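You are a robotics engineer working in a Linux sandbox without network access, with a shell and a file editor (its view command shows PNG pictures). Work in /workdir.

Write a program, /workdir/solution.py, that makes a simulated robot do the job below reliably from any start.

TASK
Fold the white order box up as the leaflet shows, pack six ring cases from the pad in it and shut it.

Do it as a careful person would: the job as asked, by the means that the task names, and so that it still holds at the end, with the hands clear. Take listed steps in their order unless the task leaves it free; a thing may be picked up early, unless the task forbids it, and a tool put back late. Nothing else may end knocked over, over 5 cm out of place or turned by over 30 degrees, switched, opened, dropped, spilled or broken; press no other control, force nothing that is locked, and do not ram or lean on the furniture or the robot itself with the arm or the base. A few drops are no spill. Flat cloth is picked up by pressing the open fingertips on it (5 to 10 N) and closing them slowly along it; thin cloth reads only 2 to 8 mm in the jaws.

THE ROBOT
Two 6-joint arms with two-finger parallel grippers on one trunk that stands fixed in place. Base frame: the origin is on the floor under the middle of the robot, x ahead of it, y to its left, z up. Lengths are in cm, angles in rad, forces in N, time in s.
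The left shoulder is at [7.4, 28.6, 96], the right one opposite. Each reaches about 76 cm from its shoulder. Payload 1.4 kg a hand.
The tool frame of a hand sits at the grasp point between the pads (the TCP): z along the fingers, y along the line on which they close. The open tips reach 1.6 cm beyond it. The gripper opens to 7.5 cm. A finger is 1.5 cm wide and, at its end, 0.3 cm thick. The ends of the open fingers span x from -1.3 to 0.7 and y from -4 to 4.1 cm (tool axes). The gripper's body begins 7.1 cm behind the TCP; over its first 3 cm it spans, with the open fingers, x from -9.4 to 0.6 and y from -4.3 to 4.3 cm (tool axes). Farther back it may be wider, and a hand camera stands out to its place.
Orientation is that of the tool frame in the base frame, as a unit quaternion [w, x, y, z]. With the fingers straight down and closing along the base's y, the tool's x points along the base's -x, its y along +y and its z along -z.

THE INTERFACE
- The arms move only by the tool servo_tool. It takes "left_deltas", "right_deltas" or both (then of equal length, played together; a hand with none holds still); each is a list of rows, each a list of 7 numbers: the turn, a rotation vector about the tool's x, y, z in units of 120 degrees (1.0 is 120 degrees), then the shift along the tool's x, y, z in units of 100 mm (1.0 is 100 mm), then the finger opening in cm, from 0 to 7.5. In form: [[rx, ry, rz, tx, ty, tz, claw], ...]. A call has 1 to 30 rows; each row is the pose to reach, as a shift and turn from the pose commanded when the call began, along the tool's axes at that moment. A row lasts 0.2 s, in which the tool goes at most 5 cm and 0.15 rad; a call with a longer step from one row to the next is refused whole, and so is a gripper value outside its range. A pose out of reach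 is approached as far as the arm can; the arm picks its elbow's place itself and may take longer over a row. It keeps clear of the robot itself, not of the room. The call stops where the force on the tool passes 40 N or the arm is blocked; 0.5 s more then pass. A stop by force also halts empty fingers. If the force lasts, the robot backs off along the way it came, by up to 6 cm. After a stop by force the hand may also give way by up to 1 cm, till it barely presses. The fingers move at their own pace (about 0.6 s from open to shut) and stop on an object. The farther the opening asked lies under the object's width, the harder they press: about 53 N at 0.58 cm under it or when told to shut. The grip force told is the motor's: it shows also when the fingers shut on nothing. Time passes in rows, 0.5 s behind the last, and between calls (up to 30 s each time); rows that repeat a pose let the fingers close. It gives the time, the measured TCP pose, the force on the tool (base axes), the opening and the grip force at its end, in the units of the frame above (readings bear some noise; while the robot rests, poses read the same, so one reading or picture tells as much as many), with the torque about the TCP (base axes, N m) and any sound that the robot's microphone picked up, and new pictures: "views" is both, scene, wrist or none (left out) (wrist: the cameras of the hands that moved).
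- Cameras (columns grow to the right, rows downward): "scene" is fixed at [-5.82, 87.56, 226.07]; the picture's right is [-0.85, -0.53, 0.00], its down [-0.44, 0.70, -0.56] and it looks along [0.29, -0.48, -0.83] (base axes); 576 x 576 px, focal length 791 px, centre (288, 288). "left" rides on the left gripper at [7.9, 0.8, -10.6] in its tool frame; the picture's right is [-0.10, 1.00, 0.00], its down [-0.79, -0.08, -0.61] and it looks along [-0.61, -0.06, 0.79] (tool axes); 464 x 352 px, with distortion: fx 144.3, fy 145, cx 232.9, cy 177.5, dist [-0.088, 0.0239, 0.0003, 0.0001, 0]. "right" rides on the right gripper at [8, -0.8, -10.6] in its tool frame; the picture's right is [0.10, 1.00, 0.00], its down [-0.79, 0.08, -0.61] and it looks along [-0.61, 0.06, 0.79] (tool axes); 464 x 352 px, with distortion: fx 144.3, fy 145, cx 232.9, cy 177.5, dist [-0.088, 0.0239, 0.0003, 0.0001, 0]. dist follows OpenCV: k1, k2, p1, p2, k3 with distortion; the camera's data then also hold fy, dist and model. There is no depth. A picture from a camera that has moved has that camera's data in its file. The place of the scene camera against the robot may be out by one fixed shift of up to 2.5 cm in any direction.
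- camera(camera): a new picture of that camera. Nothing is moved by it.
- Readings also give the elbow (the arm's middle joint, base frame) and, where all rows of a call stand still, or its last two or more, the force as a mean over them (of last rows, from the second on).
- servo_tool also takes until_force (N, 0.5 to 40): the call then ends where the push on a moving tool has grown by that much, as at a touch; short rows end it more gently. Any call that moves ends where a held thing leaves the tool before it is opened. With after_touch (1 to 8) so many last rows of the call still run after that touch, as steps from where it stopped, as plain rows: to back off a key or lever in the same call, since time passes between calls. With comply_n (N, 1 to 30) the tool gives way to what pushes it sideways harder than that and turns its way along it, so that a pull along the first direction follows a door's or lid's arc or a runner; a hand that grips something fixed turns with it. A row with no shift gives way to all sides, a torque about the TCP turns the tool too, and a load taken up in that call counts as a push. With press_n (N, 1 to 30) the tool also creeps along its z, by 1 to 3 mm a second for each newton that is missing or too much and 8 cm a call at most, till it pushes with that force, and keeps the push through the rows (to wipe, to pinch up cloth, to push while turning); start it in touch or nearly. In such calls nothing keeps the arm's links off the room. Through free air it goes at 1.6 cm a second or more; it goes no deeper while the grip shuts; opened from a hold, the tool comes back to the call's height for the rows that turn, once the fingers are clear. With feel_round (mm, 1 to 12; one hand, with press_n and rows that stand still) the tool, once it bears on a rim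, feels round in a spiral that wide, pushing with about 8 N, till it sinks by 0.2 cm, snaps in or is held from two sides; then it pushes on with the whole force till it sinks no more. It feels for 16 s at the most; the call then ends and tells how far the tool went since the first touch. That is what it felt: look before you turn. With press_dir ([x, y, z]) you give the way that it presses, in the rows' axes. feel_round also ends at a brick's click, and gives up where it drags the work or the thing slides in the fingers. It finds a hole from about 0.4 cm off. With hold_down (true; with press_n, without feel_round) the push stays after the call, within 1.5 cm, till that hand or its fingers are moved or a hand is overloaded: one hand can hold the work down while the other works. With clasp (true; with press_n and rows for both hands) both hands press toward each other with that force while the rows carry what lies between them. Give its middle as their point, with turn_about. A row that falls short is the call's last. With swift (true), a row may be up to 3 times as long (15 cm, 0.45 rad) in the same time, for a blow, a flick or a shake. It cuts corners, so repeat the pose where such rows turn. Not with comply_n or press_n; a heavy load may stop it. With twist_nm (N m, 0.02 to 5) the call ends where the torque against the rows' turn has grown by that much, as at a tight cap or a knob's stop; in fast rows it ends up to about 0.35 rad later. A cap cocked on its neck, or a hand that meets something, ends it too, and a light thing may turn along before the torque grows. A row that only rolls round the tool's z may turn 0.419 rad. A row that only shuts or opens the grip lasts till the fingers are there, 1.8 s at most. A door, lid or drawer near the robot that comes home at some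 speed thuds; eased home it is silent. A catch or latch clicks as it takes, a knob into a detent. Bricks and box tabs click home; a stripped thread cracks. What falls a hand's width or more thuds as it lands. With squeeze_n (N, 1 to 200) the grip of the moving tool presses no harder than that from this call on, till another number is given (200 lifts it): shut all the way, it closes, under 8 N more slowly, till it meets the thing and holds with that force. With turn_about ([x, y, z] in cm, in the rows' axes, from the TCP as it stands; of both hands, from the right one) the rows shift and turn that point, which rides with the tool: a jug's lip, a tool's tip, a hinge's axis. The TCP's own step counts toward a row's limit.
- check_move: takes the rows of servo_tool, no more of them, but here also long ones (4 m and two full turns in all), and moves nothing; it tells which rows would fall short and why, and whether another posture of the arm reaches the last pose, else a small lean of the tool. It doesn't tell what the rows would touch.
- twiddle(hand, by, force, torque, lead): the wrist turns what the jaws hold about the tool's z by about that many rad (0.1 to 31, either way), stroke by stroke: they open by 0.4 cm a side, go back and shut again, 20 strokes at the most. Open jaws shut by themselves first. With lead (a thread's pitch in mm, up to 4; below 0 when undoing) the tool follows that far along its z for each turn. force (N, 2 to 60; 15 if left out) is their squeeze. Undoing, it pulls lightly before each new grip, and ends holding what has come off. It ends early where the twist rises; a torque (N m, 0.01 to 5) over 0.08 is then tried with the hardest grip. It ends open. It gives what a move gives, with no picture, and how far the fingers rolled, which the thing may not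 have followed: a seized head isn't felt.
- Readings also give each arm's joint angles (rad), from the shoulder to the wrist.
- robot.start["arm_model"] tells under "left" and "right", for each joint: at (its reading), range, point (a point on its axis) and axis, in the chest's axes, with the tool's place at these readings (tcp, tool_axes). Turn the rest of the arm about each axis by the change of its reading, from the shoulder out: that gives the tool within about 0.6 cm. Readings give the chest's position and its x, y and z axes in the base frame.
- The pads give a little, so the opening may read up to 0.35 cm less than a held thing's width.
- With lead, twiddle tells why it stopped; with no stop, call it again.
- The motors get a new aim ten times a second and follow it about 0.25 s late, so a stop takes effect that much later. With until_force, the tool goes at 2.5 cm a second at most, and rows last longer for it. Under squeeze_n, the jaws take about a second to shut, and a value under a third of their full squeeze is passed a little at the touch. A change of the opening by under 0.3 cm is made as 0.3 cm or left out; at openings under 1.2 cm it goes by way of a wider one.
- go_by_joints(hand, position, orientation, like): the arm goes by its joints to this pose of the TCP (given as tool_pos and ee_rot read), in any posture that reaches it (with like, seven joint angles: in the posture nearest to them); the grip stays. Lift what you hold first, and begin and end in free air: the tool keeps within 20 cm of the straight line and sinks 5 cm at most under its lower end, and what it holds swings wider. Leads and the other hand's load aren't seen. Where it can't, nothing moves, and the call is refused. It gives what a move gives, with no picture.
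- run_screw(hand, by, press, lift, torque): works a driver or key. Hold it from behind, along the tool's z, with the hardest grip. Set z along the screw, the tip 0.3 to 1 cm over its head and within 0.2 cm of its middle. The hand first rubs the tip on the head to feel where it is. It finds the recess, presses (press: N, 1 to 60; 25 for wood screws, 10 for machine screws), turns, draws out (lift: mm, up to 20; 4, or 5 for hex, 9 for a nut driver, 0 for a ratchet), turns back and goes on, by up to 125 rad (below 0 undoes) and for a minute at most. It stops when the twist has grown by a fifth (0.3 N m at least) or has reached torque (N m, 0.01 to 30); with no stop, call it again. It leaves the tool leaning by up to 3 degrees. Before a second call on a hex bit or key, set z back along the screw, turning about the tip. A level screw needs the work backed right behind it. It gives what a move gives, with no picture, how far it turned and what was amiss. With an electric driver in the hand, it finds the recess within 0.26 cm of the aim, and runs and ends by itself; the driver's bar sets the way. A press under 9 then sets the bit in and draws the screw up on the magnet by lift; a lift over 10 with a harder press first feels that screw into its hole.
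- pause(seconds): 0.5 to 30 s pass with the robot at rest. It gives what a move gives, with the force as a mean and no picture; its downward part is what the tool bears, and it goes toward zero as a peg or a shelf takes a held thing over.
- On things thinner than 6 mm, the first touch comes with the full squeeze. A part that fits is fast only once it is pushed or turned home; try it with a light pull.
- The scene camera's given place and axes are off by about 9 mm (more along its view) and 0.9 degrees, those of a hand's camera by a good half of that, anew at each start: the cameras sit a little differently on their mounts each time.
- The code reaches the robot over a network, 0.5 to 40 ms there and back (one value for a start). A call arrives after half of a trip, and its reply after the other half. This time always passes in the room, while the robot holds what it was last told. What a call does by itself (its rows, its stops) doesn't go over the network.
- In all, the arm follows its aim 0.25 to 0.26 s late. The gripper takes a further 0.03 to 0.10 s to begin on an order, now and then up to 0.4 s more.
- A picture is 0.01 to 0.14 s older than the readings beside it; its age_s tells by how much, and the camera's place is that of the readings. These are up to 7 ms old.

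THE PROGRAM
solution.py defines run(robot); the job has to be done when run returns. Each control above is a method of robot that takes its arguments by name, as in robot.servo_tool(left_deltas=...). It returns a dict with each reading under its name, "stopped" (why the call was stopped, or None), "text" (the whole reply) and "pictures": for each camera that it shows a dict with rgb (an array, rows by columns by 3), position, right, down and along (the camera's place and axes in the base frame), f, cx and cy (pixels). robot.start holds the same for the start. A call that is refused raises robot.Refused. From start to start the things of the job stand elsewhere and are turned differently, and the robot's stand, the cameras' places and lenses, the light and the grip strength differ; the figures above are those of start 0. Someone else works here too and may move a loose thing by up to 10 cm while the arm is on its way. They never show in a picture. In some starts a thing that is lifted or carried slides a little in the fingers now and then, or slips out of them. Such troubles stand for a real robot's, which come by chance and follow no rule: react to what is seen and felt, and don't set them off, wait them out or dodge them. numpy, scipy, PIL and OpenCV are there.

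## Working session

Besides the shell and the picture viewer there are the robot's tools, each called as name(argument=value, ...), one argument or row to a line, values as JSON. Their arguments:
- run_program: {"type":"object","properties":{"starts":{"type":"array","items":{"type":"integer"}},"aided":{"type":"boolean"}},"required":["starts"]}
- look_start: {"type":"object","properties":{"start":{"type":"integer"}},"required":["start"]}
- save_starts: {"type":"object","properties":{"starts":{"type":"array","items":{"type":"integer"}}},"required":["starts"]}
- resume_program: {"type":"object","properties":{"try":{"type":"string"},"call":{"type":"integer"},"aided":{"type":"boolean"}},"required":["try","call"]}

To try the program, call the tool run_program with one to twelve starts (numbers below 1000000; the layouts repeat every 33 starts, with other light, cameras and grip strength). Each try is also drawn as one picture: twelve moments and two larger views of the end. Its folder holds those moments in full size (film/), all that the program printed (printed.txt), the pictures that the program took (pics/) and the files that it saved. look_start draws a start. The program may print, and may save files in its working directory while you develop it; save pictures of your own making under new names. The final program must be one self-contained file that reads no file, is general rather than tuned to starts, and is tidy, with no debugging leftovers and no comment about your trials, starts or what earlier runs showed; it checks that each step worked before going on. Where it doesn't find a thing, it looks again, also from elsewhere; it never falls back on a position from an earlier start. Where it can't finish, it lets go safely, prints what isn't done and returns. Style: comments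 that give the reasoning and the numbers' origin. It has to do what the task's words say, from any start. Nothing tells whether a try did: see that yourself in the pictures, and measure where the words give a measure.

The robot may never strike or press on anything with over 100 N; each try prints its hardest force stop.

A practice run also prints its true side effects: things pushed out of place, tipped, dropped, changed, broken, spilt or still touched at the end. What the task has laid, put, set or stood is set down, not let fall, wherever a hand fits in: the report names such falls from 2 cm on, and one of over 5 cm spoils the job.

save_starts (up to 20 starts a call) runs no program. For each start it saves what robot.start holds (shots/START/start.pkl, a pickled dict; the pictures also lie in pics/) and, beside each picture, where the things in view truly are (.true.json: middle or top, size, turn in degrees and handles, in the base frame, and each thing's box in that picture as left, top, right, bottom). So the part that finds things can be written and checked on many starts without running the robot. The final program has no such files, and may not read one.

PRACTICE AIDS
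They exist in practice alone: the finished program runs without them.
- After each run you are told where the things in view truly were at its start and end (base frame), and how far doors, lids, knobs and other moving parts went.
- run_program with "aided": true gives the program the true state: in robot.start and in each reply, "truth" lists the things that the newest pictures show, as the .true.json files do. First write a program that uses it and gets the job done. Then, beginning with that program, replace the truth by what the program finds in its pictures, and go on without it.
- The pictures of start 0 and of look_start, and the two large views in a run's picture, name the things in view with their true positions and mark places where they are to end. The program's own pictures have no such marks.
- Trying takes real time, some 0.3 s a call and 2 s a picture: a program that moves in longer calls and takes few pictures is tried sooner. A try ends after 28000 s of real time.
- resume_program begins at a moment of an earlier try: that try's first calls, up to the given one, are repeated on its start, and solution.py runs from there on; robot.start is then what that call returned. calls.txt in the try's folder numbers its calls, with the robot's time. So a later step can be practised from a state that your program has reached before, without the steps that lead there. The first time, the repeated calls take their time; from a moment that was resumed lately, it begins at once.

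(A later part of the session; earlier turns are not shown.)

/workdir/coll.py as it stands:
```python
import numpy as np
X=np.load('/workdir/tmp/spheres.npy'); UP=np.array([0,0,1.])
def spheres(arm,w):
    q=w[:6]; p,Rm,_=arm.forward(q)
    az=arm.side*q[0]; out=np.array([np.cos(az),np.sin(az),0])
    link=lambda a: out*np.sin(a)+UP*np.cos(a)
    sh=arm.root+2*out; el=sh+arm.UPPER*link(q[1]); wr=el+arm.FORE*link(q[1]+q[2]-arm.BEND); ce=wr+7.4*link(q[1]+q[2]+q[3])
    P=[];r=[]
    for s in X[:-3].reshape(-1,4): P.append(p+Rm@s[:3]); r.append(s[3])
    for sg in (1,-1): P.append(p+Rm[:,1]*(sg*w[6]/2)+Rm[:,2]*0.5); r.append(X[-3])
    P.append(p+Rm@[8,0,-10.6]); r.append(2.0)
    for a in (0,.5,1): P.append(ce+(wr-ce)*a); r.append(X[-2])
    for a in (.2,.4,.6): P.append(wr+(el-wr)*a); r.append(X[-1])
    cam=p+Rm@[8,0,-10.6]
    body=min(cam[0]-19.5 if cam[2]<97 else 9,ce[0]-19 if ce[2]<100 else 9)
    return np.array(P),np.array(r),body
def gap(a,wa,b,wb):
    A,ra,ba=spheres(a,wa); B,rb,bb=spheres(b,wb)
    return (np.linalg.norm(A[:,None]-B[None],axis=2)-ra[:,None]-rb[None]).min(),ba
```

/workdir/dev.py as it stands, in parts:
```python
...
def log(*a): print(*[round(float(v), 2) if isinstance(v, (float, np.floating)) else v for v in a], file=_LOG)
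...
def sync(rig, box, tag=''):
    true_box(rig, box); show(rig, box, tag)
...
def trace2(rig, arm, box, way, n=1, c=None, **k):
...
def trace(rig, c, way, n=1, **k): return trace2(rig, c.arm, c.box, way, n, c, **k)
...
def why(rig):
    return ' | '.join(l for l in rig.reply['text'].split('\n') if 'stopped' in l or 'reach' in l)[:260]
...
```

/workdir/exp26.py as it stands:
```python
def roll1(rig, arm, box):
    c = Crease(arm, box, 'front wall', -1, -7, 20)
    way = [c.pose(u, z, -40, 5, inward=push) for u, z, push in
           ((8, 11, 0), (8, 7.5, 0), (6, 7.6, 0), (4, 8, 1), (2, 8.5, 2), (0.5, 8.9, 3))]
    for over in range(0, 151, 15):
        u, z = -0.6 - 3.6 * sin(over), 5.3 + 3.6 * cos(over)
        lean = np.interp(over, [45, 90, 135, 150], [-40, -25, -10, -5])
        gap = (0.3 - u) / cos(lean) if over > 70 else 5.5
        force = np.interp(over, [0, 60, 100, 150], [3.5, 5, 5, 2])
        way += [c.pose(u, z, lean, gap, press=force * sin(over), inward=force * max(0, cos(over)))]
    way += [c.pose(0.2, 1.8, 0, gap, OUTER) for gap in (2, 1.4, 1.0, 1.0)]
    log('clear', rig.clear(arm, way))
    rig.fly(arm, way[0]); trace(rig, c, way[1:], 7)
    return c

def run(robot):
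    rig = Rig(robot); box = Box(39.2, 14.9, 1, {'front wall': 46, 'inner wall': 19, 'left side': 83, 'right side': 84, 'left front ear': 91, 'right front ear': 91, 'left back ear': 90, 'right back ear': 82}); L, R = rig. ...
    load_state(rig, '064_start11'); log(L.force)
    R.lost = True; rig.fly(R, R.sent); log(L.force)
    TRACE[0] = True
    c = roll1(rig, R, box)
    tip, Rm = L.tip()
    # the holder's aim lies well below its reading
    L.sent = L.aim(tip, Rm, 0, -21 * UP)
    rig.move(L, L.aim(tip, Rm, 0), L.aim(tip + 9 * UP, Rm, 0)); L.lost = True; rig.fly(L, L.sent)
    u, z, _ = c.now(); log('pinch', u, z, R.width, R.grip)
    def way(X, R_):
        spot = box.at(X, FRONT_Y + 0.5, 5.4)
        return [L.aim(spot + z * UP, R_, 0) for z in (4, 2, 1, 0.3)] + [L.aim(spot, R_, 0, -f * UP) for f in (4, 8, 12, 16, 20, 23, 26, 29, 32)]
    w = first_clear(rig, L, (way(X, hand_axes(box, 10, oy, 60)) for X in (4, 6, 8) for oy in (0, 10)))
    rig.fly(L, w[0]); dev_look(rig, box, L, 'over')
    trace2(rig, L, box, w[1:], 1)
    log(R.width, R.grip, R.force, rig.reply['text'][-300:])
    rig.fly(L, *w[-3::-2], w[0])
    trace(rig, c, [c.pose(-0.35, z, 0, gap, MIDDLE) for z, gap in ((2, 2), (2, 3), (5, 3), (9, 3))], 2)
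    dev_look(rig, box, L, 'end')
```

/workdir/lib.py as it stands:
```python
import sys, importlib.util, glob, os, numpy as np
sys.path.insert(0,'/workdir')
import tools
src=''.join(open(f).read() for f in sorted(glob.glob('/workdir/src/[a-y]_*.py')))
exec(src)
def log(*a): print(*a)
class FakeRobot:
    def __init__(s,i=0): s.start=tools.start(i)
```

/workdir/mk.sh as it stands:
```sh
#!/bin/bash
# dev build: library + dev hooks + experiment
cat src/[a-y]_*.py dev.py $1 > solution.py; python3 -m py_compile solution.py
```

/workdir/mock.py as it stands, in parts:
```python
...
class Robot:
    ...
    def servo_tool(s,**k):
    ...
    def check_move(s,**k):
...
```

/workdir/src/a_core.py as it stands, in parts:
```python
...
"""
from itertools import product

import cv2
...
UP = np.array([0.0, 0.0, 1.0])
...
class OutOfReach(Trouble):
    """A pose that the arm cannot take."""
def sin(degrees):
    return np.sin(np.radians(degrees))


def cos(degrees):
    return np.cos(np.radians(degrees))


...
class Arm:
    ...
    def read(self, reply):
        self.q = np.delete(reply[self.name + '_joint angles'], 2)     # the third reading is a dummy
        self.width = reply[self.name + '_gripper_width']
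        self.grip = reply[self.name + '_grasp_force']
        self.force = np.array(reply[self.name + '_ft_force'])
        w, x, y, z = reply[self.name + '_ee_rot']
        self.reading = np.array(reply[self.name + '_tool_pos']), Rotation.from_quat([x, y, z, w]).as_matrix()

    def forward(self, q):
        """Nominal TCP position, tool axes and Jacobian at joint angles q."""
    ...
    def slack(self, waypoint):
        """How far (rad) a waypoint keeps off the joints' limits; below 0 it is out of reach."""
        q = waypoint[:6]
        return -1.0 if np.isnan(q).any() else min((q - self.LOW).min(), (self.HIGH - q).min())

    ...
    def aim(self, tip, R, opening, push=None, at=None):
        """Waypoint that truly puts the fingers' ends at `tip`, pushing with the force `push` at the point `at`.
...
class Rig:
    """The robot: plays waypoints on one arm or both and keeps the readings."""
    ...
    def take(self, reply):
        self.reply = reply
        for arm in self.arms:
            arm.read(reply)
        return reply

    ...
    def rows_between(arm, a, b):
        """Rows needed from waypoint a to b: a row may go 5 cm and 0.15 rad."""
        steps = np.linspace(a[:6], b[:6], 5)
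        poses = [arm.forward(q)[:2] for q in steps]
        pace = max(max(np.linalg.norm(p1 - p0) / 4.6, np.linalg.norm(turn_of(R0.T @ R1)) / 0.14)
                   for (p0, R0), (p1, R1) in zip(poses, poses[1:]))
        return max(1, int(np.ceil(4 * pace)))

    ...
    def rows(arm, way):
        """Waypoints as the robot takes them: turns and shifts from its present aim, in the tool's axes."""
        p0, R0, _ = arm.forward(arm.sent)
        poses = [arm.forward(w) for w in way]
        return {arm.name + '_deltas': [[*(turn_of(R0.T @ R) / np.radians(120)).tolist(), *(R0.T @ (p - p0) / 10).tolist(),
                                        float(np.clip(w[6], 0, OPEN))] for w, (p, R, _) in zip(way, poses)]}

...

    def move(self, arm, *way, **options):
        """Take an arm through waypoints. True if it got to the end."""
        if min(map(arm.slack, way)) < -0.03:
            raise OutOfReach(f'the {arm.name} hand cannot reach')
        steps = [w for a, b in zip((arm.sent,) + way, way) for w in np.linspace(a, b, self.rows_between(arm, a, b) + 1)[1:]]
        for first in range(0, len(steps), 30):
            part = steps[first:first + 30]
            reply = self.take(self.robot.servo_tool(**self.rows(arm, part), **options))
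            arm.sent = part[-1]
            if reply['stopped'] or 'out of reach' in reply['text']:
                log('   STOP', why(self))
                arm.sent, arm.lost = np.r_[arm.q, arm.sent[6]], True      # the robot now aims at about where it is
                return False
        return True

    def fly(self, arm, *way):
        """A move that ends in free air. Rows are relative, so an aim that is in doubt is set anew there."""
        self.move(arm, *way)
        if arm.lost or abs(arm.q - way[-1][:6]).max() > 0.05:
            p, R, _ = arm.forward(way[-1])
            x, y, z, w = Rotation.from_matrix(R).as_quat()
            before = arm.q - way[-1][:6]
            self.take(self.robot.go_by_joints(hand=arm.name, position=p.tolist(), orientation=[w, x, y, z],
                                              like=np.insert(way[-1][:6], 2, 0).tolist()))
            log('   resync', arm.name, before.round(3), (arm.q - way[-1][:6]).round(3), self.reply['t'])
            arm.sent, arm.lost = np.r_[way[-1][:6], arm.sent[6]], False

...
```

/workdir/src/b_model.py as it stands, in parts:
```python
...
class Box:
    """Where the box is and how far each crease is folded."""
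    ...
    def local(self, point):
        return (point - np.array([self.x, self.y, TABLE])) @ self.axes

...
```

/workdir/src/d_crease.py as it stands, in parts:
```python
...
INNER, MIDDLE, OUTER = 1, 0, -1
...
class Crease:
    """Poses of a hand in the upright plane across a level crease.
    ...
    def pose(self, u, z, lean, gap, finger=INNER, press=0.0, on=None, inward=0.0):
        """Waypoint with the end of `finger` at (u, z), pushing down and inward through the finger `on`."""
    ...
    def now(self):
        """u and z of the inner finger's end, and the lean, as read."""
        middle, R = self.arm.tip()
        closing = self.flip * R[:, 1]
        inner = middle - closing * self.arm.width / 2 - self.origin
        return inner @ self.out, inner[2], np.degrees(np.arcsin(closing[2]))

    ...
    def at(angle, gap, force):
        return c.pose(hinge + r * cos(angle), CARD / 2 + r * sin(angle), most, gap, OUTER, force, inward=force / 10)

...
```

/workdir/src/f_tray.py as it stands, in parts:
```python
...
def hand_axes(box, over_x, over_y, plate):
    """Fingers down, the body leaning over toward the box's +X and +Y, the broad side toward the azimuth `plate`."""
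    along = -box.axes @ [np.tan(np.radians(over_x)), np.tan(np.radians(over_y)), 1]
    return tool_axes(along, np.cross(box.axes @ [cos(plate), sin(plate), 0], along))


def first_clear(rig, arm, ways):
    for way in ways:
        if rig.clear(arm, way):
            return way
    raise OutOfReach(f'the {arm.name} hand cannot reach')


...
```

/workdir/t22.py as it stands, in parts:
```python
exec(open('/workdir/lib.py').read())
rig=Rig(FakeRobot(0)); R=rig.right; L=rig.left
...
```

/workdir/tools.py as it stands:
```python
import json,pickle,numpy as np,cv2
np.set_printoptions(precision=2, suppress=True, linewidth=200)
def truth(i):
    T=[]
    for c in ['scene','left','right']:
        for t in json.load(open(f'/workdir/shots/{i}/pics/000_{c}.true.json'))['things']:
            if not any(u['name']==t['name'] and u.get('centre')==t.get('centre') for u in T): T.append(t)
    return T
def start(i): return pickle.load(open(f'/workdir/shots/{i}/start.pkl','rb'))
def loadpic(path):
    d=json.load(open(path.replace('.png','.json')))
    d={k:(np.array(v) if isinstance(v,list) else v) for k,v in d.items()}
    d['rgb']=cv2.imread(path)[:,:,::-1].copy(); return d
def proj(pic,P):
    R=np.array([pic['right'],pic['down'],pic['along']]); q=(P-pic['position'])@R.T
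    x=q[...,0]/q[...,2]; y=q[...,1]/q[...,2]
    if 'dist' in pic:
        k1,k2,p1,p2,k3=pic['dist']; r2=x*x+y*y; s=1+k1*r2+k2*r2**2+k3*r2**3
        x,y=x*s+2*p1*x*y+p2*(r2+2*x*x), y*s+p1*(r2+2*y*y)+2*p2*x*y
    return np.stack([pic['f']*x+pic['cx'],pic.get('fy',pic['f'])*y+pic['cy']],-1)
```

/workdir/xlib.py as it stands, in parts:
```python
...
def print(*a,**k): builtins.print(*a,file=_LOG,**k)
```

View /workdir/runs/066_start11/film.png

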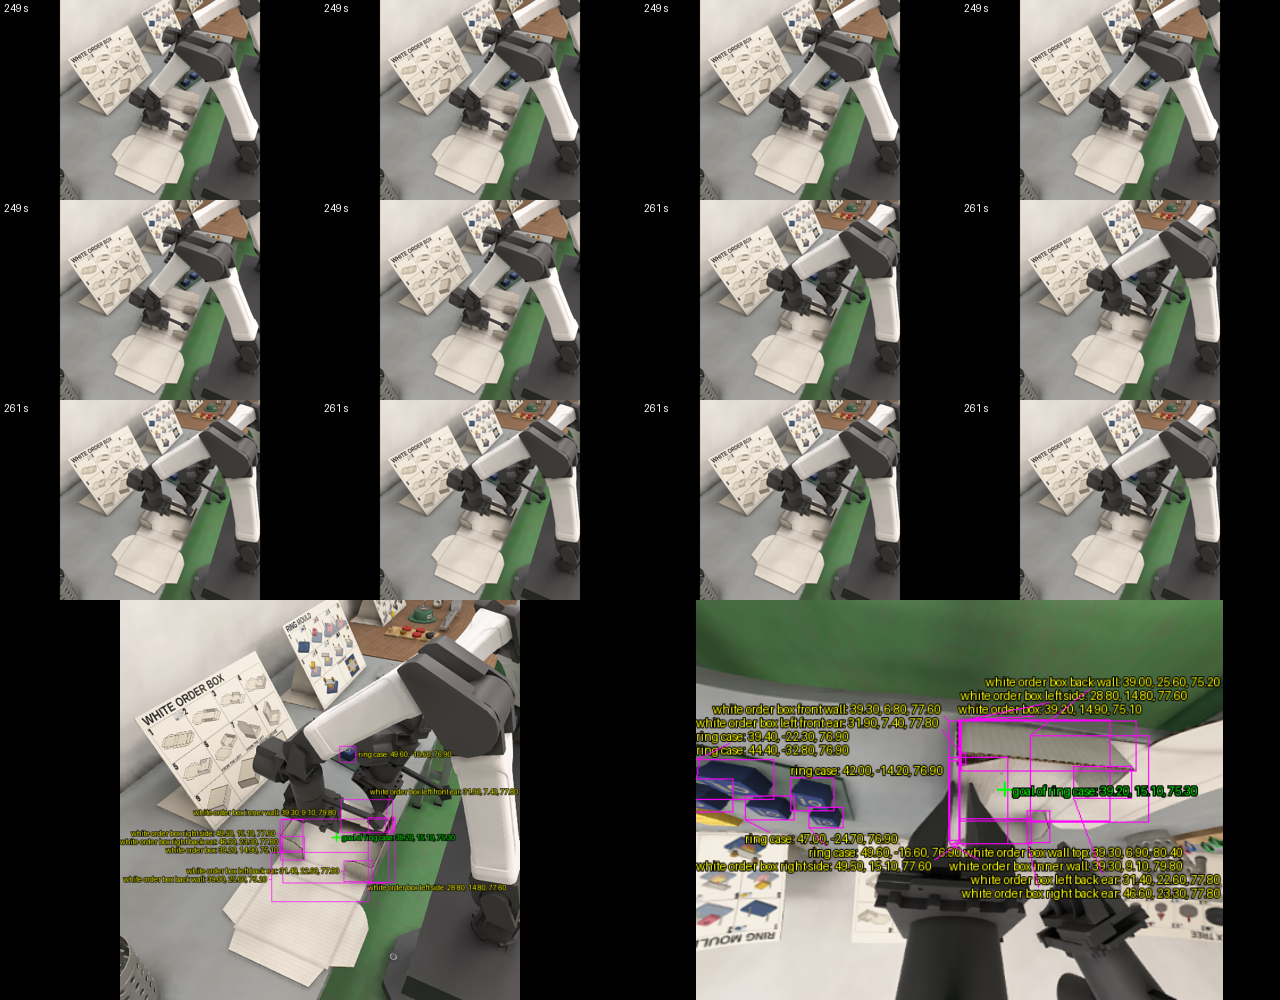

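```bash
cd /workdir && cat > t23.py <<'E'
exec(open('/workdir/lib.py').read())
import coll
rig=Rig(FakeRobot(11)); L,R=rig.left,rig.right
for bx,by,yaw in ((39,14,0),(41,14,0),(41,20,0),(41,27,0),(41,14,-15),(41,14,15)):
    box=Box(bx,by,yaw); res=[]
    for arm,flip,along,slant in product((L,R),(1,-1),(-8,-4,0,4,8),(-25,-30,-35)):
        c=Crease(arm,box,'front wall',flip,along,slant); w0=c.pose(0.2,2.0,0,1,OUTER)
        s=arm.slack(w0)
        if s<0.0: continue
        tip,Rm=arm.tip(w0); corner=tip+Rm@[-9.1,0,-8.7]; lc=box.local(corner)
        if abs(lc[0])>9: continue
        wl=arm.aim(tip,Rm,1,-30*UP,corner)
        give=np.linalg.norm(arm.forward(wl)[0]-arm.forward(w0)[0])
        res.append((arm.name,flip,along,slant,round(s,2),round(arm.slack(wl),2),round(give,1),lc.round(1).tolist(),w0[:6].round(2).tolist()))
    print(bx,by,yaw,len(res))
    for r in sorted(res,key=lambda r:-r[4])[:5]: print('  ',str(r).replace('np.float64',''))
E
python3 t23.py
```

```text
39 14 0 5
   ('left', -1, -8, -25, (0.33), (0.39), (8.1), [3.9, -7.9, 6.0], [0.58, 0.98, 1.32, 1.21, 1.34, 0.54])
   ('left', -1, -8, -30, (0.21), (0.32), (8.3), [4.2, -7.9, 5.0], [0.56, 1.07, 1.2, 1.33, 1.3, 0.5])
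   ('left', -1, -4, -25, (0.17), (0.24), (9.2), [7.9, -7.9, 6.0], [0.53, 1.14, 1.02, 1.37, 1.35, 0.49])
   ('left', -1, -8, -35, (0.09), (0.24), (8.8), [4.4, -7.9, 3.9], [0.55, 1.17, 1.06, 1.45, 1.27, 0.47])
   ('left', -1, -4, -30, (0.02), (0.13), (9.5), [8.2, -7.9, 5.0], [0.52, 1.25, 0.84, 1.52, 1.32, 0.46])
41 14 0 3
   ('left', -1, -8, -25, (0.25), (0.32), (8.6), [3.9, -7.9, 6.0], [0.56, 1.05, 1.18, 1.28, 1.35, 0.51])
   ('left', -1, -8, -30, (0.12), (0.23), (8.9), [4.2, -7.9, 5.0], [0.54, 1.15, 1.04, 1.41, 1.31, 0.48])
   ('left', -1, -4, -25, (0.06), (0.13), (9.8), [7.9, -7.9, 6.0], [0.51, 1.24, 0.81, 1.48, 1.36, 0.47])
41 20 0 5
   ('left', -1, -8, -25, (0.33), (0.41), (7.6), [3.9, -7.9, 6.0], [0.44, 0.95, 1.39, 1.2, 1.39, 0.4])
   ('left', -1, -8, -30, (0.22), (0.33), (7.9), [4.2, -7.9, 5.0], [0.42, 1.04, 1.27, 1.32, 1.36, 0.37])
   ('left', -1, -4, -25, (0.18), (0.25), (8.8), [7.9, -7.9, 6.0], [0.4, 1.1, 1.09, 1.36, 1.41, 0.36])
   ('left', -1, -8, -35, (0.1), (0.25), (8.4), [4.4, -7.9, 3.9], [0.41, 1.14, 1.13, 1.44, 1.34, 0.34])
   ('left', -1, -4, -30, (0.04), (0.15), (9.1), [8.2, -7.9, 5.0], [0.39, 1.21, 0.92, 1.5, 1.38, 0.34])
41 27 0 5
   ('left', -1, -8, -25, (0.39), (0.47), (6.8), [3.9, -7.9, 6.0], [0.28, 0.87, 1.54, 1.15, 1.46, 0.25])
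   ('left', -1, -8, -30, (0.28), (0.4), (7.0), [4.2, -7.9, 5.0], [0.27, 0.96, 1.43, 1.26, 1.44, 0.23])
   ('left', -1, -4, -25, (0.25), (0.33), (8.0), [7.9, -7.9, 6.0], [0.25, 1.01, 1.27, 1.28, 1.47, 0.23])
   ('left', -1, -8, -35, (0.17), (0.33), (7.6), [4.4, -7.9, 3.9], [0.26, 1.05, 1.31, 1.37, 1.42, 0.21])
   ('left', -1, -4, -30, (0.12), (0.24), (8.3), [8.2, -7.9, 5.0], [0.24, 1.11, 1.13, 1.41, 1.45, 0.21])
41 14 -15 11
   ('left', -1, -8, -25, (0.27), (0.34), (8.0), [3.9, -7.9, 6.0], [0.59, 1.01, 1.28, 1.27, 1.43, 0.3])
   ('right', 1, 4, -35, (0.15), (0.15), (13.0), [-8.4, -7.9, 3.9], [1.03, 0.95, 1.48, 0.52, 2.15, -1.91])
   ('left', -1, -8, -30, (0.14), (0.26), (8.3), [4.2, -7.9, 5.0], [0.58, 1.11, 1.14, 1.4, 1.41, 0.28])
   ('right', 1, 4, -30, (0.14), (0.14), (12.7), [-8.2, -7.9, 5.0], [1.0, 0.94, 1.44, 0.59, 2.07, -1.92])
   ('right', 1, 4, -25, (0.13), (0.13), (12.4), [-7.9, -7.9, 6.0], [0.98, 0.93, 1.4, 0.66, 1.98, -1.93])
41 14 15 4
   ('left', -1, -8, -25, (0.27), (0.33), (9.2), [3.9, -7.9, 6.0], [0.51, 1.08, 1.12, 1.26, 1.27, 0.73])
   ('left', -1, -8, -30, (0.16), (0.25), (9.4), [4.2, -7.9, 5.0], [0.49, 1.17, 0.99, 1.38, 1.22, 0.68])
   ('left', -1, -4, -25, (0.09), (0.15), (10.2), [7.9, -7.9, 6.0], [0.46, 1.25, 0.78, 1.45, 1.29, 0.67])
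   ('left', -1, -8, -35, (0.02), (0.16), (9.8), [4.4, -7.9, 3.9], [0.48, 1.28, 0.83, 1.51, 1.17, 0.64])
```

```bash
cd /workdir && python3 - <<'E'
s=open('exp26.py').read()
a=s.index("    for over in range(0, 151, 15):"); b=s.index("    log('clear'")
s=s[:a]+'''    for over in range(0, 121, 15):
        u, z = -0.6 - 3.6 * sin(over), 5.3 + 3.6 * cos(over)
        lean = np.interp(over, [45, 90, 120], [-40, -25, -12])
        gap = (1.2 - u) / cos(lean) if over > 70 else 6
        force = np.interp(over, [0, 60, 100], [3, 4.5, 5])
        way += [c.pose(u, z, lean, gap, press=force * sin(over), inward=force * max(0, cos(over)))]
    way += [c.pose(0.9, z, lean, gap, OUTER, 7) for z, lean, gap in ((2.2, -6, 4.6), (2, 0, 4.5), (2, 0, 4.3), (2, 0, 4))]
    way += [c.pose(0.3, 2, 0, gap, OUTER, 2) for gap in (3.2, 2.5, 2, 1.4, 1.0, 1.0)]
'''+s[b:]
s=s.replace("trace(rig, c, way[1:], 7)","rig.move(arm, *way[1:12]); trace(rig, c, way[12:], 3)")
s=s.replace("    w = first_clear(rig, L, (way(X, hand_axes(box, 10, oy, 60)) for X in (4, 6, 8) for oy in (0, 10)))\n",
"""    rig.fly(L, L.aim(box.at(7, 3, 11), hand_axes(box, 10, 10, 60), 0))
    for X, ox, oy in ((5, 10, 0), (7, 10, 0), (5, 10, 10), (7, 10, 10), (7, 0, 20), (8, 10, 20), (8, 10, 30)):
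        w = way(X, hand_axes(box, ox, oy, 60))
        if min(map(L.slack, w)) < 0.03: log(X, ox, oy, 'limits'); continue
        t = robot.check_move(**rig.rows(L, w))['text']; log(X, ox, oy, t[:150])
        if 'fall short' not in t: break
""")
open('exp26.py','w').write(s)
E
./mk.sh exp26.py
```

```text
(no output)
```

resume_program(
  try="runs/064_start11",
  call=109,
  aided=true,
)

```text
start 11: the program ran to its end; ended at 277 s after 30 calls; force stops 0; side effects: order box front is still touched; order box inner is still touched; order box left side is still touched; picture: runs/067_start11/film.png
truly, at the start (base frame, cm): white order box middle [46.7, 11.7, 75.1], turned 11.0 degrees; ring case middle [47.0, -24.7, 76.9], turned -17.0 degrees; white order box inside top [46.6, 11.8, 75.3], turned 11.0 degrees; ring case middle [44.4, -32.8, 76.9], turned -22.0 degrees; ring case middle [49.6, -16.6, 76.9], turned -14.0 degrees; ring case middle [42.0, -14.2, 76.9], turned -21.0 degrees; ring case middle [36.8, -30.4, 76.9], turned -15.0 degrees; ring case middle [39.4, -22.3, 76.9], turned -13.0 degrees; white order box left front ear middle [36.4, -1.3, 75.1], turned to -0.0 degrees (shut 90.0, open 0.0); white order box left side middle [34.3, 9.2, 75.1], turned to 0.0 degrees (shut 90.0, open 0.0); white order box left back ear middle [32.2, 19.6, 75.1], turned to 0.0 degrees (shut 90.0, open 0.0); white order box front wall middle [48.7, 1.3, 75.1], turned to -0.0 degrees (shut 90.0, open 0.0); white order box wall top middle [49.3, -1.5, 75.1], turned to 0.0 degrees (shut 90.0, open 0.0); white order box inner wall middle [49.8, -4.2, 75.1], turned to 0.0 degrees (shut 90.0, open 0.0); pad middle [43.2, -23.5, 75.3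], turned -18.0 degrees; white order box back wall middle [44.6, 22.1, 75.1], turned to -0.0 degrees (shut 90.0, open 0.0)
truly, at the end (base frame, cm): white order box middle [39.0, 12.6, 81.3], turned -2.0 degrees; ring case middle [47.0, -24.7, 76.9], turned -17.0 degrees; white order box inside top [39.1, 12.8, 81.5], turned -2.0 degrees; ring case middle [44.4, -32.8, 76.9], turned -22.0 degrees; ring case middle [49.6, -16.6, 76.9], turned -14.0 degrees; ring case middle [42.0, -14.2, 76.9], turned -21.0 degrees; ring case middle [36.8, -30.4, 76.9], turned -15.0 degrees; ring case middle [39.4, -22.3, 76.9], turned -13.0 degrees; white order box left front ear middle [31.7, 5.2, 84.9], turned to 89.9 degrees (shut 90.0, open 0.0); white order box inner wall middle [39.2, 6.1, 85.0], turned to 126.9 degrees (shut 90.0, open 0.0); white order box wall top middle [39.3, 4.7, 86.7], turned to 19.6 degrees (shut 90.0, open 0.0); white order box front wall middle [39.0, 4.5, 83.9], turned to 90.4 degrees (shut 90.0, open 0.0); white order box left side middle [29.0, 13.1, 84.9], turned to 86.1 degrees (shut 90.0, open 0.0); white order box right side middle [49.5, 12.3, 82.7], turned to 86.1 degrees (shut 90.0, open 0.0); white order box right back ear middle [47.2, 20.6, 83.0], turned to 82.0 degrees (shut 90.0, open 0.0); white order box left back ear middle [32.1, 20.8, 84.6], turned to 89.5 degrees (shut 90.0, open 0.0)
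truly, parts that move: white order box left front ear turns from 90 (shut) to 0 (open) degrees: -0 at the start, -0 to 93.7 on the way, 89.9 at the end; white order box left side turns from 90 (shut) to 0 (open) degrees: 0 at the start, 0 to 86.1 on the way, 86.1 at the end; white order box left back ear turns from 90 (shut) to 0 (open) degrees: 0 at the start, 0 to 89.7 on the way, 89.5 at the end; white order box front wall turns from 90 (shut) to 0 (open) degrees: -0 at the start, -0 to 90.8 on the way, 90.4 at the end; white order box wall top turns from 90 (shut) to 0 (open) degrees: 0 at the start, 0 to 19.6 on the way, 19.6 at the end; white order box inner wall turns from 90 (shut) to 0 (open) degrees: 0 at the start, 0 to 126.9 on the way, 126.9 at the end; white order box back wall turns from 90 (shut) to 0 (open) degrees: -0 at the start, -1.8 to 0.1 on the way, -1.5 at the end; white order box right back ear turns from 90 (shut) to 0 (open) degrees: 82.1 at the start, 82 to 82.1 on the way, 82 at the end
```

```bash
cd /workdir; sed 's/?.*//' $(ls -d runs/* | tail -1)/log.txt | cut -c1-200
```

```text
state from /workdir/runs/064_start11/state.pkl
[ 1.7  1.5 22.3]
   resync right [0. 0. 0. 0. 0. 0.] [0. 0. 0. 0. 0. 0.] 250.8
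[ 1.1 -0.5 21.9]
clear True
     [ -3.9   3.5 -12.6] w 5.04 g 1.3 F [-1. -2.  3.] fw=90 wt=16 iw=110 mv [0. 0.] 0.0 
   STOP stopped in row 3 (right hand): the held thing left the tool; the commanded pose is now the measured one
     [-4.2  1.4 -2. ] w 4.28 g 2.6 F [-0.  0.  0.] fw=90 wt=12 iw=117 mv [0. 0.] 0.0 
   resync left [-0.04 -0.06 -0.05  0.02 -0.12 -0.01] [-0.   -0.   -0.01  0.   -0.01  0.  ] 260.5
pinch -4.2 1.43 4.28 2.2
5 10 0 every row is in reach
over t 264.0 box 39.2 14.9 1.0 fw=89 wt=12 iw=116 ls=84 lfe=90 lbe=90 rs=84 rfe=90 rbe=82 
     [ 5.2 -7.7  7.8] w 0.0 g 39.8 F [1. 0. 0.]  mv [0. 0.] 0.0 
     [ 5.1 -7.7  6.9] w 0.0 g 39.5 F [ 1.  0. -0.]  mv [0. 0.] 0.0 
     [ 5.1 -7.8  6.1] w 0.0 g 39.4 F [0. 0. 0.]  mv [0. 0.] 0.0 
     [ 5.2 -7.6  5.7] w 0.0 g 39.9 F [-2.  1.  4.]  mv [0. 0.] 0.0 
     [ 5.2 -7.7  5.6] w 0.0 g 39.8 F [ 3.  0. 10.]  mv [0. 0.] 0.0 
     [ 5.2 -7.7  5.5] w 0.0 g 40.1 F [ 2.  1. 14.]  mv [0. 0.] 0.0 
     [ 5.2 -7.7  5.5] w 0.0 g 39.0 F [ 0.  0. 17.]  mv [0. 0.] 0.0 
     [ 5.2 -7.7  5.4] w 0.0 g 39.4 F [-2.  2. 21.]  mv [0. 0.] 0.0 
     [ 5.3 -7.5  5.4] w 0.0 g 39.6 F [-1.  1. 24.]  mv [0. 0.] 0.0 
     [ 5.1 -7.4  5.2] w 0.0 g 39.1 F [-0.  0. 27.]  mv [0. 0.] 0.0 
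     [ 5.  -7.6  5.1] w 0.0 g 39.8 F [ 0.  0. 28.]  mv [0. 0.] 0.0 
     [ 4.9 -7.5  4.7] w 0.0 g 39.8 F [ 2. -0. 33.]  mv [0. 0.] 0.0 
4.28 1.9 [-1.2  0.5  0.3] t_grasp_force: 1.9
right_joint angles: [1.014, 0.812, 0.0, 1.489, 0.616, 1.829, 0.967]
right_elbow: [17.21, -12.1, 114.21]
left joints allow a turn about the tool's z of: [0.349, -0.524]
chest position: [-0.02, -0.0, 96.0]
chest axes: [[1.0, 0.0, 0.0005], [0.0, 1.0, 0.0001], [-0.0005, -0.0001, 1.0]]
     [-1.8  1.4  0.9] w 3.49 g 28.9 F [ 2.  5. -2.] wt=16 iw=126 bw=-2 mv [-0.1 -1.6] 0.0 
     [-1.2  8.2  1.9] w 3.2 g 16.0 F [ 1.  1. -0.] wt=20 iw=127 ls=86 rs=86 mv [-0.2 -2.3] -3.0 
end t 277.3 box 39.0 12.6 -2.0 fw=90 wt=20 iw=127 ls=86 lfe=90 lbe=90 rs=86 rfe=90 rbe=82 
```

```bash
cd /workdir && sed 's/?.*//' runs/060_start11/log.txt | grep -n "iw=" | cut -c1-170 | tail -42
```

```text
7:inner -1 0 t 136.8 box 39.5 14.4 0.0 iw=18 ls=67 rs=79 
8:left back ear t 157.7 box 39.5 14.4 0.0 iw=18 ls=58 lbe=88 rs=79 
9:right back ear t 169.0 box 39.5 14.4 0.0 iw=18 ls=58 lbe=88 rs=79 rbe=82 
10:left front ear t 193.2 box 39.5 14.4 0.0 iw=14 ls=56 lfe=88 lbe=88 rs=66 rbe=82 
11:right front ear t 204.5 box 39.5 14.4 0.0 iw=14 ls=56 lfe=88 lbe=88 rs=64 rfe=86 rbe=82 
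15:     [  5.5   4.  -36. ] w 4.03 g 1.3 F [-1. -3. -1.] fw=3 wt=2 iw=23 mv [0. 0.] 0.0 
16:     [  4.    6.8 -36.2] w 4.03 g 0.9 F [-1. -1. -4.] fw=16 wt=7 iw=31 mv [0. 0.] 0.0 
17:     [  2.2   9.1 -35.6] w 4.03 g 1.1 F [-1. -3. -2.] fw=35 wt=7 iw=31 mv [0. 0.] 0.0 
18:     [ -0.9  11.2 -36.3] w 4.03 g 1.1 F [-3. -3.  1.] fw=59 wt=7 iw=31 mv [0. 0.] 0.0 
19:     [ -4.   11.9 -37.2] w 4.03 g 0.6 F [-1. -4. -1.] fw=78 wt=7 iw=31 mv [0. 0.] 0.0 
20:     [ -6.2  11.5 -37.6] w 4.03 g 0.2 F [-2. -3.  1.] fw=92 wt=7 iw=31 lfe=100 rfe=98 mv [0. 0.] 0.0 
21:     [ -6.2  11.5 -37.6] w 4.03 g 0.0 F [-1. -4.  1.] fw=92 wt=7 iw=31 lfe=100 rfe=98 mv [0. 0.] 0.0 
22:     [ -6.2  11.5 -37.6] w 4.03 g 0.2 F [ 0. -3.  1.] fw=92 wt=7 iw=31 lfe=100 rfe=99 mv [0.  0.1] 0.0 
23:     [ -1.2  10.  -34.6] w 4.03 g 0.0 F [1. 0. 0.] fw=67 wt=3 iw=23 mv [0.  0.1] 0.0 
24:     [  4.7  14.1 -34.6] w 4.03 g 0.2 F [-2.  0. -2.] fw=49 iw=20 mv [0.  0.1] 0.0 
25:raised t 225.0 box 39.5 14.5 0.0 fw=49 iw=20 ls=57 lfe=88 lbe=88 rs=64 rfe=86 rbe=82 
26:raised t 225.0 box 39.5 14.5 0.0 fw=49 iw=20 ls=57 lfe=88 lbe=88 rs=64 rfe=86 rbe=82 
30:     [ -1.3   9.9 -42.1] w 5.54 g 0.1 F [-3. -2. -0.] fw=85 wt=4 iw=25 mv [0. 0.] 0.0 
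31:     [ -3.    9.4 -41.9] w 5.54 g 0.6 F [-2. -2.  2.] fw=91 wt=6 iw=31 lfe=99 rfe=97 mv [0. 0.] 0.0 
32:     [ -4.5   8.  -37.2] w 5.54 g 0.9 F [-2. -1.  4.] fw=97 wt=10 iw=40 ls=59 lfe=113 rs=68 rfe=110 mv [0. 0.] 0.0 
33:     [ -5.    6.6 -28. ] w 5.08 g 1.9 F [-2. -2.  8.] fw=102 wt=14 iw=49 ls=64 lfe=128 rs=66 rfe=131 mv [0. 0.] 0.0 
34:     [ -4.8   5.9 -18.9] w 4.14 g 0.9 F [-4. -5. 10.] fw=105 wt=14 iw=54 ls=67 lfe=140 rs=66 rfe=141 mv [0. 0.] 0.0 
35:     [-3.9  5.4 -9.9] w 2.74 g 0.7 F [-3. -2.  8.] fw=108 wt=14 iw=62 ls=64 lfe=150 rfe=150 mv [0. 0.] 0.0 
36:     [-3.1  5.5 -5.3] w 1.48 g 1.4 F [-2. -2.  9.] fw=108 wt=13 iw=58 ls=62 lfe=147 rfe=147 mv [0. 0.] 0.0 
37:     [-2.4  5.6 -5.4] w 0.58 g 1.0 F [ 0.  2. 11.] fw=109 wt=11 iw=53 ls=61 lfe=146 rs=62 rfe=148 mv [0. 0.] 0.0 
38:     [-2.4  5.6 -5.4] w 0.58 g 0.8 F [ 0.  2. 10.] fw=109 wt=11 iw=53 ls=60 lfe=145 rs=62 rfe=147 mv [0. 0.] 0.0 
39:     [-2.7  5.6 -4.4] w 1.98 g 0.8 F [-2. -1.  8.] fw=111 wt=11 iw=52 ls=59 lfe=147 rs=60 rfe=149 mv [0. 0.] 0.0 
40:     [-2.   6.7 -0.8] w 2.95 g 0.0 F [2. 1. 2.] fw=103 wt=4 iw=35 lfe=120 rs=58 rfe=121 mv [0. 0.] 0.0 
41:     [-1.6  9.5  0.2] w 2.99 g 0.0 F [-2. -3. -0.] fw=88 iw=33 lfe=93 rfe=92 mv [0. 0.] 0.0 
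42:rolled t 240.1 box 39.5 14.5 0.0 fw=88 wt=2 iw=33 ls=57 lfe=93 lbe=88 rs=63 rfe=92 rbe=82 
43:rolled t 240.1 box 39.5 14.5 0.0 fw=88 wt=2 iw=33 ls=57 lfe=93 lbe=88 rs=63 rfe=92 rbe=82 
44:end t 247.0 box 39.5 14.4 0.0 fw=88 wt=2 iw=33 ls=57 lfe=93 lbe=88 rs=63 rfe=92 rbe=82 
```

```bash
cd /workdir
python3 - <<'E'
s=open('src/a_core.py').read()
a=s.index("    def move(self, arm, *way, **options):"); b=s.index("    def fly(")
s=s[:a]+'''    def steps(self, arm, way):
        return [w for a, b in zip([arm.sent, *way], way) for w in np.linspace(a, b, self.rows_between(arm, a, b) + 1)[1:]]

    def move(self, arm, *way, **options):
        """Take an arm through waypoints. True if it got to the end."""
        if min(map(arm.slack, way)) < -0.03:
            raise OutOfReach(f'the {arm.name} hand cannot reach')
        steps, slides = self.steps(arm, way), 0
        while steps:
            part, steps = steps[:30], steps[30:]
            reply = self.take(self.robot.servo_tool(**self.rows(arm, part), **options))
            arm.sent = part[-1]
            if reply['stopped'] or 'out of reach' in reply['text']:
                log('   STOP', why(self))
                self.after_stop(arm)
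                slides += 1
                if 'left the tool' not in str(reply['stopped']) or slides > 4:
                    return False
                # Card that slides between the fingers ends a call as if it were lost. Here it is meant to slide.
                row = int(re.search(r'stopped in row (\\d+)', reply['text'])[1])
                steps = self.steps(arm, part[row - 1:] + steps)
        return True

    def after_stop(self, arm):
        """After a stop both arms aim at about where they are. The other one may have been pressing, and does so again."""
        other = self.left if arm is self.right else self.right
        aim = other.sent
        for each in self.arms:
            each.sent, each.lost = np.r_[each.q, each.sent[6]], True
        if abs(aim - other.sent).max() > 0.05:
            self.take(self.robot.servo_tool(**self.rows(other, self.steps(other, [aim]))))
            other.sent = aim

'''+s[b:]
s=s.replace("from itertools import product\n","import re\nfrom itertools import product\n")
open('src/a_core.py','w').write(s)
s=open('exp26.py').read()
s=s.replace("    trace2(rig, L, box, w[1:], 1)\n","    box.angles['wall top'] = box.angles['inner wall'] = 0\n    trace2(rig, L, box, w[1:], 1)\n    rig.move(R, c.pose(0.3, 1.8, 0, 1, OUTER, 6), c.pose(0.3, 1.5, 0, 1, OUTER, 12)); sync(rig, box, 'slid'); log(c.now(), 'click' in rig.reply['text'])\n")
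s=s.replace("log(R.width, R.grip, R.force, rig.reply['text'][-300:])","log(R.width, R.grip, R.force, L.force)")
s=s.replace("    L.sent = L.aim(tip, Rm, 0, -21 * UP)\n","")
s=s.replace("    R.lost = True;","    L.sent = L.aim(*L.tip(), 0, -21 * UP)\n    R.lost = True;")
s=s.replace("trace(rig, c, [c.pose(-0.35, z, 0, gap, MIDDLE) for z, gap in ((2, 2), (2, 3), (5, 3), (9, 3))], 2)","trace(rig, c, [c.pose(0.5, z, 0, gap, OUTER) for z, gap in ((2, 2), (2, 3))], 1)")
open('exp26.py','w').write(s)
E
./mk.sh exp26.py
```

```text
(no output)
```

resume_program(
  try="runs/064_start11",
  call=109,
  aided=true,
)

```text
start 11: the program ran to its end; ended at 284 s after 38 calls; force stops 1, the hardest at 47 N; side effects: none; picture: runs/068_start11/film.png
truly, at the start (base frame, cm): white order box middle [46.7, 11.7, 75.1], turned 11.0 degrees; ring case middle [47.0, -24.7, 76.9], turned -17.0 degrees; white order box inside top [46.6, 11.8, 75.3], turned 11.0 degrees; ring case middle [44.4, -32.8, 76.9], turned -22.0 degrees; ring case middle [49.6, -16.6, 76.9], turned -14.0 degrees; ring case middle [42.0, -14.2, 76.9], turned -21.0 degrees; ring case middle [36.8, -30.4, 76.9], turned -15.0 degrees; ring case middle [39.4, -22.3, 76.9], turned -13.0 degrees; white order box left front ear middle [36.4, -1.3, 75.1], turned to -0.0 degrees (shut 90.0, open 0.0); white order box left side middle [34.3, 9.2, 75.1], turned to 0.0 degrees (shut 90.0, open 0.0); white order box left back ear middle [32.2, 19.6, 75.1], turned to 0.0 degrees (shut 90.0, open 0.0); white order box front wall middle [48.7, 1.3, 75.1], turned to -0.0 degrees (shut 90.0, open 0.0); white order box wall top middle [49.3, -1.5, 75.1], turned to 0.0 degrees (shut 90.0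, open 0.0); white order box inner wall middle [49.8, -4.2, 75.1], turned to 0.0 degrees (shut 90.0, open 0.0); pad middle [43.2, -23.5, 75.3], turned -18.0 degrees; white order box back wall middle [44.6, 22.1, 75.1], turned to -0.0 degrees (shut 90.0, open 0.0)
truly, at the end (base frame, cm): white order box middle [39.2, 14.8, 75.2], turned 1.0 degrees; ring case middle [47.0, -24.7, 76.9], turned -17.0 degrees; white order box inside top [39.2, 15.0, 75.3], turned 1.0 degrees; ring case middle [44.4, -32.8, 76.9], turned -22.0 degrees; ring case middle [49.6, -16.6, 76.9], turned -14.0 degrees; ring case middle [42.0, -14.2, 76.9], turned -21.0 degrees; ring case middle [39.4, -22.3, 76.9], turned -13.0 degrees; white order box left front ear middle [32.0, 6.9, 77.6], turned to 89.6 degrees (shut 90.0, open 0.0); white order box inner wall middle [39.3, 7.4, 77.6], turned to 89.0 degrees (shut 90.0, open 0.0); white order box front wall middle [39.3, 6.6, 77.6], turned to 89.4 degrees (shut 90.0, open 0.0); white order box left side middle [29.0, 14.7, 77.6], turned to 89.4 degrees (shut 90.0, open 0.0); white order box wall top middle [39.3, 7.0, 80.1], turned to 90.1 degrees (shut 90.0, open 0.0); white order box right side middle [49.3, 15.0, 77.6], turned to 89.4 degrees (shut 90.0, open 0.0); white order box left back ear middle [31.6, 22.5, 77.6], turned to 89.6 degrees (shut 90.0, open 0.0); white order box right back ear middle [46.5, 23.1, 77.6], turned to 82.1 degrees (shut 90.0, open 0.0); white order box back wall middle [39.0, 25.5, 75.2], turned to -0.0 degrees (shut 90.0, open 0.0)
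truly, parts that move: white order box left front ear turns from 90 (shut) to 0 (open) degrees: -0 at the start, -0 to 93.6 on the way, 89.6 at the end; white order box left side turns from 90 (shut) to 0 (open) degrees: 0 at the start, 0 to 89.4 on the way, 89.4 at the end; white order box left back ear turns from 90 (shut) to 0 (open) degrees: 0 at the start, 0 to 89.7 on the way, 89.6 at the end; white order box front wall turns from 90 (shut) to 0 (open) degrees: -0 at the start, -0 to 90.8 on the way, 89.4 at the end; white order box wall top turns from 90 (shut) to 0 (open) degrees: 0 at the start, 0 to 91.4 on the way, 90.1 at the end; white order box inner wall turns from 90 (shut) to 0 (open) degrees: 0 at the start, 0 to 124.8 on the way, 89 at the end; white order box back wall turns from 90 (shut) to 0 (open) degrees: -0 at the start, -0.2 to 0.1 on the way, -0 at the end; white order box right back ear turns from 90 (shut) to 0 (open) degrees: 82.1 at the start, 82.1 to 82.1 on the way, 82.1 at the end
```

```bash
cd /workdir; sed 's/?.*//' $(ls -d runs/* | tail -1)/log.txt | cut -c1-200
```

```text
state from /workdir/runs/064_start11/state.pkl
[ 1.7  1.5 22.3]
   resync right [0. 0. 0. 0. 0. 0.] [0. 0. 0. 0. 0. 0.] 250.8
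[ 1.1 -0.5 21.9]
clear True
     [ -3.9   3.6 -13. ] w 5.04 g 1.1 F [ 0. -1.  4.] fw=90 wt=16 iw=109 mv [0. 0.] 0.0 
     [-4.1  1.1 -1.7] w 4.28 g 1.1 F [0. 0. 3.] fw=90 wt=12 iw=118 mv [0. 0.] 0.0 
     [-3.4  1.1 -0.7] w 3.56 g 43.4 F [ 3.  6. -2.] fw=90 wt=18 iw=122 ls=85 mv [0. 0.] 0.0 
     [-1.2  1.1 -0.2] w 1.33 g 23.5 F [-1. -1. -1.] fw=91 wt=48 iw=125 ls=87 rs=87 mv [0. 0.] 0.0 
     [-0.9  1.1 -0. ] w 1.08 g 10.1 F [ 2.  2. -1.] fw=91 wt=54 iw=122 ls=87 rs=87 mv [0. 0.] 0.0 
   STOP stopped in row 3 (right hand): the held thing left the tool; the commanded pose is now the measured one
   resync left [-0.    0.01  0.   -0.    0.    0.  ] [-0.    0.01  0.   -0.    0.    0.  ] 264.2
pinch -0.86 1.06 1.04 4.6
5 10 0 every row is in reach
over t 267.7 box 39.2 14.8 1.0 fw=90 wt=58 iw=120 ls=88 lfe=90 lbe=90 rs=88 rfe=90 rbe=82 
     [ 5.3 -7.5  7.7] w 0.0 g 39.8 F [ 3. -0.  0.] wt=58 iw=120 mv [0. 0.] 0.0 
     [ 5.2 -7.7  6.7] w 0.0 g 40.1 F [-1.  1.  0.] wt=58 iw=120 mv [0. 0.] 0.0 
     [ 5.1 -7.6  6.1] w 0.0 g 39.9 F [ 0. -1.  0.] wt=58 iw=120 mv [0. 0.] 0.0 
     [ 5.1 -7.6  5.5] w 0.0 g 39.8 F [-0.  2.  6.] wt=58 iw=120 mv [0. 0.] 0.0 
     [ 5.1 -7.5  5.4] w 0.0 g 39.8 F [-5.  3.  8.] wt=58 iw=120 mv [0. 0.] 0.0 
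   STOP stopped in row 1 (right hand): the held thing left the tool; the commanded pose is now the measured one
     [ 5.1 -7.5  5.4] w 0.0 g 39.3 F [ 1.  1. 13.] wt=59 iw=119 mv [0. 0.] 0.0 
     [ 5.1 -7.5  5.3] w 0.0 g 39.6 F [ 2.  0. 17.] wt=60 iw=118 mv [0. 0.] 0.0 
     [ 5.  -7.4  5. ] w 0.0 g 39.3 F [-3.  2. 20.] wt=80 iw=100 mv [0. 0.] 0.0 CLICK
     [ 5.1 -7.4  5. ] w 0.0 g 39.3 F [-1.  1. 23.] wt=80 iw=100 mv [0. 0.] 0.0 
     [ 5.1 -7.3  4.8] w 0.0 g 40.0 F [-1.  1. 26.] wt=80 iw=100 mv [0. 0.] 0.0 
     [ 4.9 -7.3  4.7] w 0.0 g 39.3 F [-2.  3. 28.] wt=83 iw=97 mv [0. 0.] 0.0 
     [ 4.8 -7.1  4.3] w 0.0 g 39.7 F [ 1.  0. 31.] wt=86 iw=94 mv [0. 0.] 0.0 
   STOP right hand out of reach, approached as far as the arm can: row 2 (row 2: the arm would meet the robot's body; short by 0.3 cm and 0.0 rad)
slid t 279.5 box 39.2 14.8 1.0 fw=90 wt=91 iw=89 ls=89 lfe=90 lbe=90 rs=89 rfe=90 rbe=82 
(np.float64(-0.8378317991613462), np.float64(0.8460999752942087), np.float64(-0.1267051929630148)) False
0.97 1.4 [-0.5  0.2  2.1] [-0.2  0.8  1.3]
   STOP left hand out of reach, approached as far as the arm can: row 6 (row 6: joint 4 at its end (1 is at the shoulder); short by 1.1 cm and 0.0 rad)
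   resync left [-0.04 -0.06 -0.17  0.14 -0.15 -0.04] [-0.   -0.   -0.01  0.01 -0.01 -0.  ] 282.0
     [-1.2  1.3  0.5] w 1.98 g 0.0 F [ 1.  0. -1.]  mv [0. 0.] 0.0 
     [-2.5  2.1 -0.2] w 2.95 g 0.1 F [ 0. -2.  0.]  mv [0. 0.] 0.0 
end t 284.5 box 39.2 14.8 1.0 fw=89 wt=90 iw=89 ls=89 lfe=90 lbe=90 rs=89 rfe=90 rbe=82 
```

```bash
cd /workdir
python3 - <<'E'
s=open('exp26.py').read()
a=s.index("    tip, Rm = L.tip()")
s=s[:a]+'''    box.angles['wall top'] = box.angles['inner wall'] = 0
    log('slide')
    trace(rig, c, [c.pose(0.2, 3, 0, gap, OUTER) for gap in (1.6, 1.6, 0.75, 0.75)], 4)
    trace(rig, c, [c.pose(0.2, z, 0, 0.75, OUTER, f) for z, f in ((2.6, 8), (2.2, 14), (1.8, 19), (1.4, 23), (1.0, 25))], 1)
    log('tilt')
    trace(rig, c, [c.pose(0.2, 1, 0, 0.6, OUTER, 10)] * 2 + [c.pose(0.2, 1, a, 0.6, OUTER, 10) for a in (4, 4, 8, 8, 12, 12, 16, 16, 0, 0)], 2)
    trace(rig, c, [c.pose(0.5, z, 0, gap, OUTER) for z, gap in ((2, 2), (2, 3))], 2)
'''
s=s.replace("'front wall', -1, -7, 20)","'front wall', -1, -3, 0)").replace("rig.move(arm, *way[1:12]); trace(rig, c, way[12:], 3)","trace(rig, c, way[1:], 30)").replace("for gap in (3.2, 2.5, 2, 1.4, 1.0, 1.0)","for gap in (3.2, 2.5, 2, 1.6)")
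open('exp27.py','w').write(s)
E
./mk.sh exp27.py
```

```text
(no output)
```

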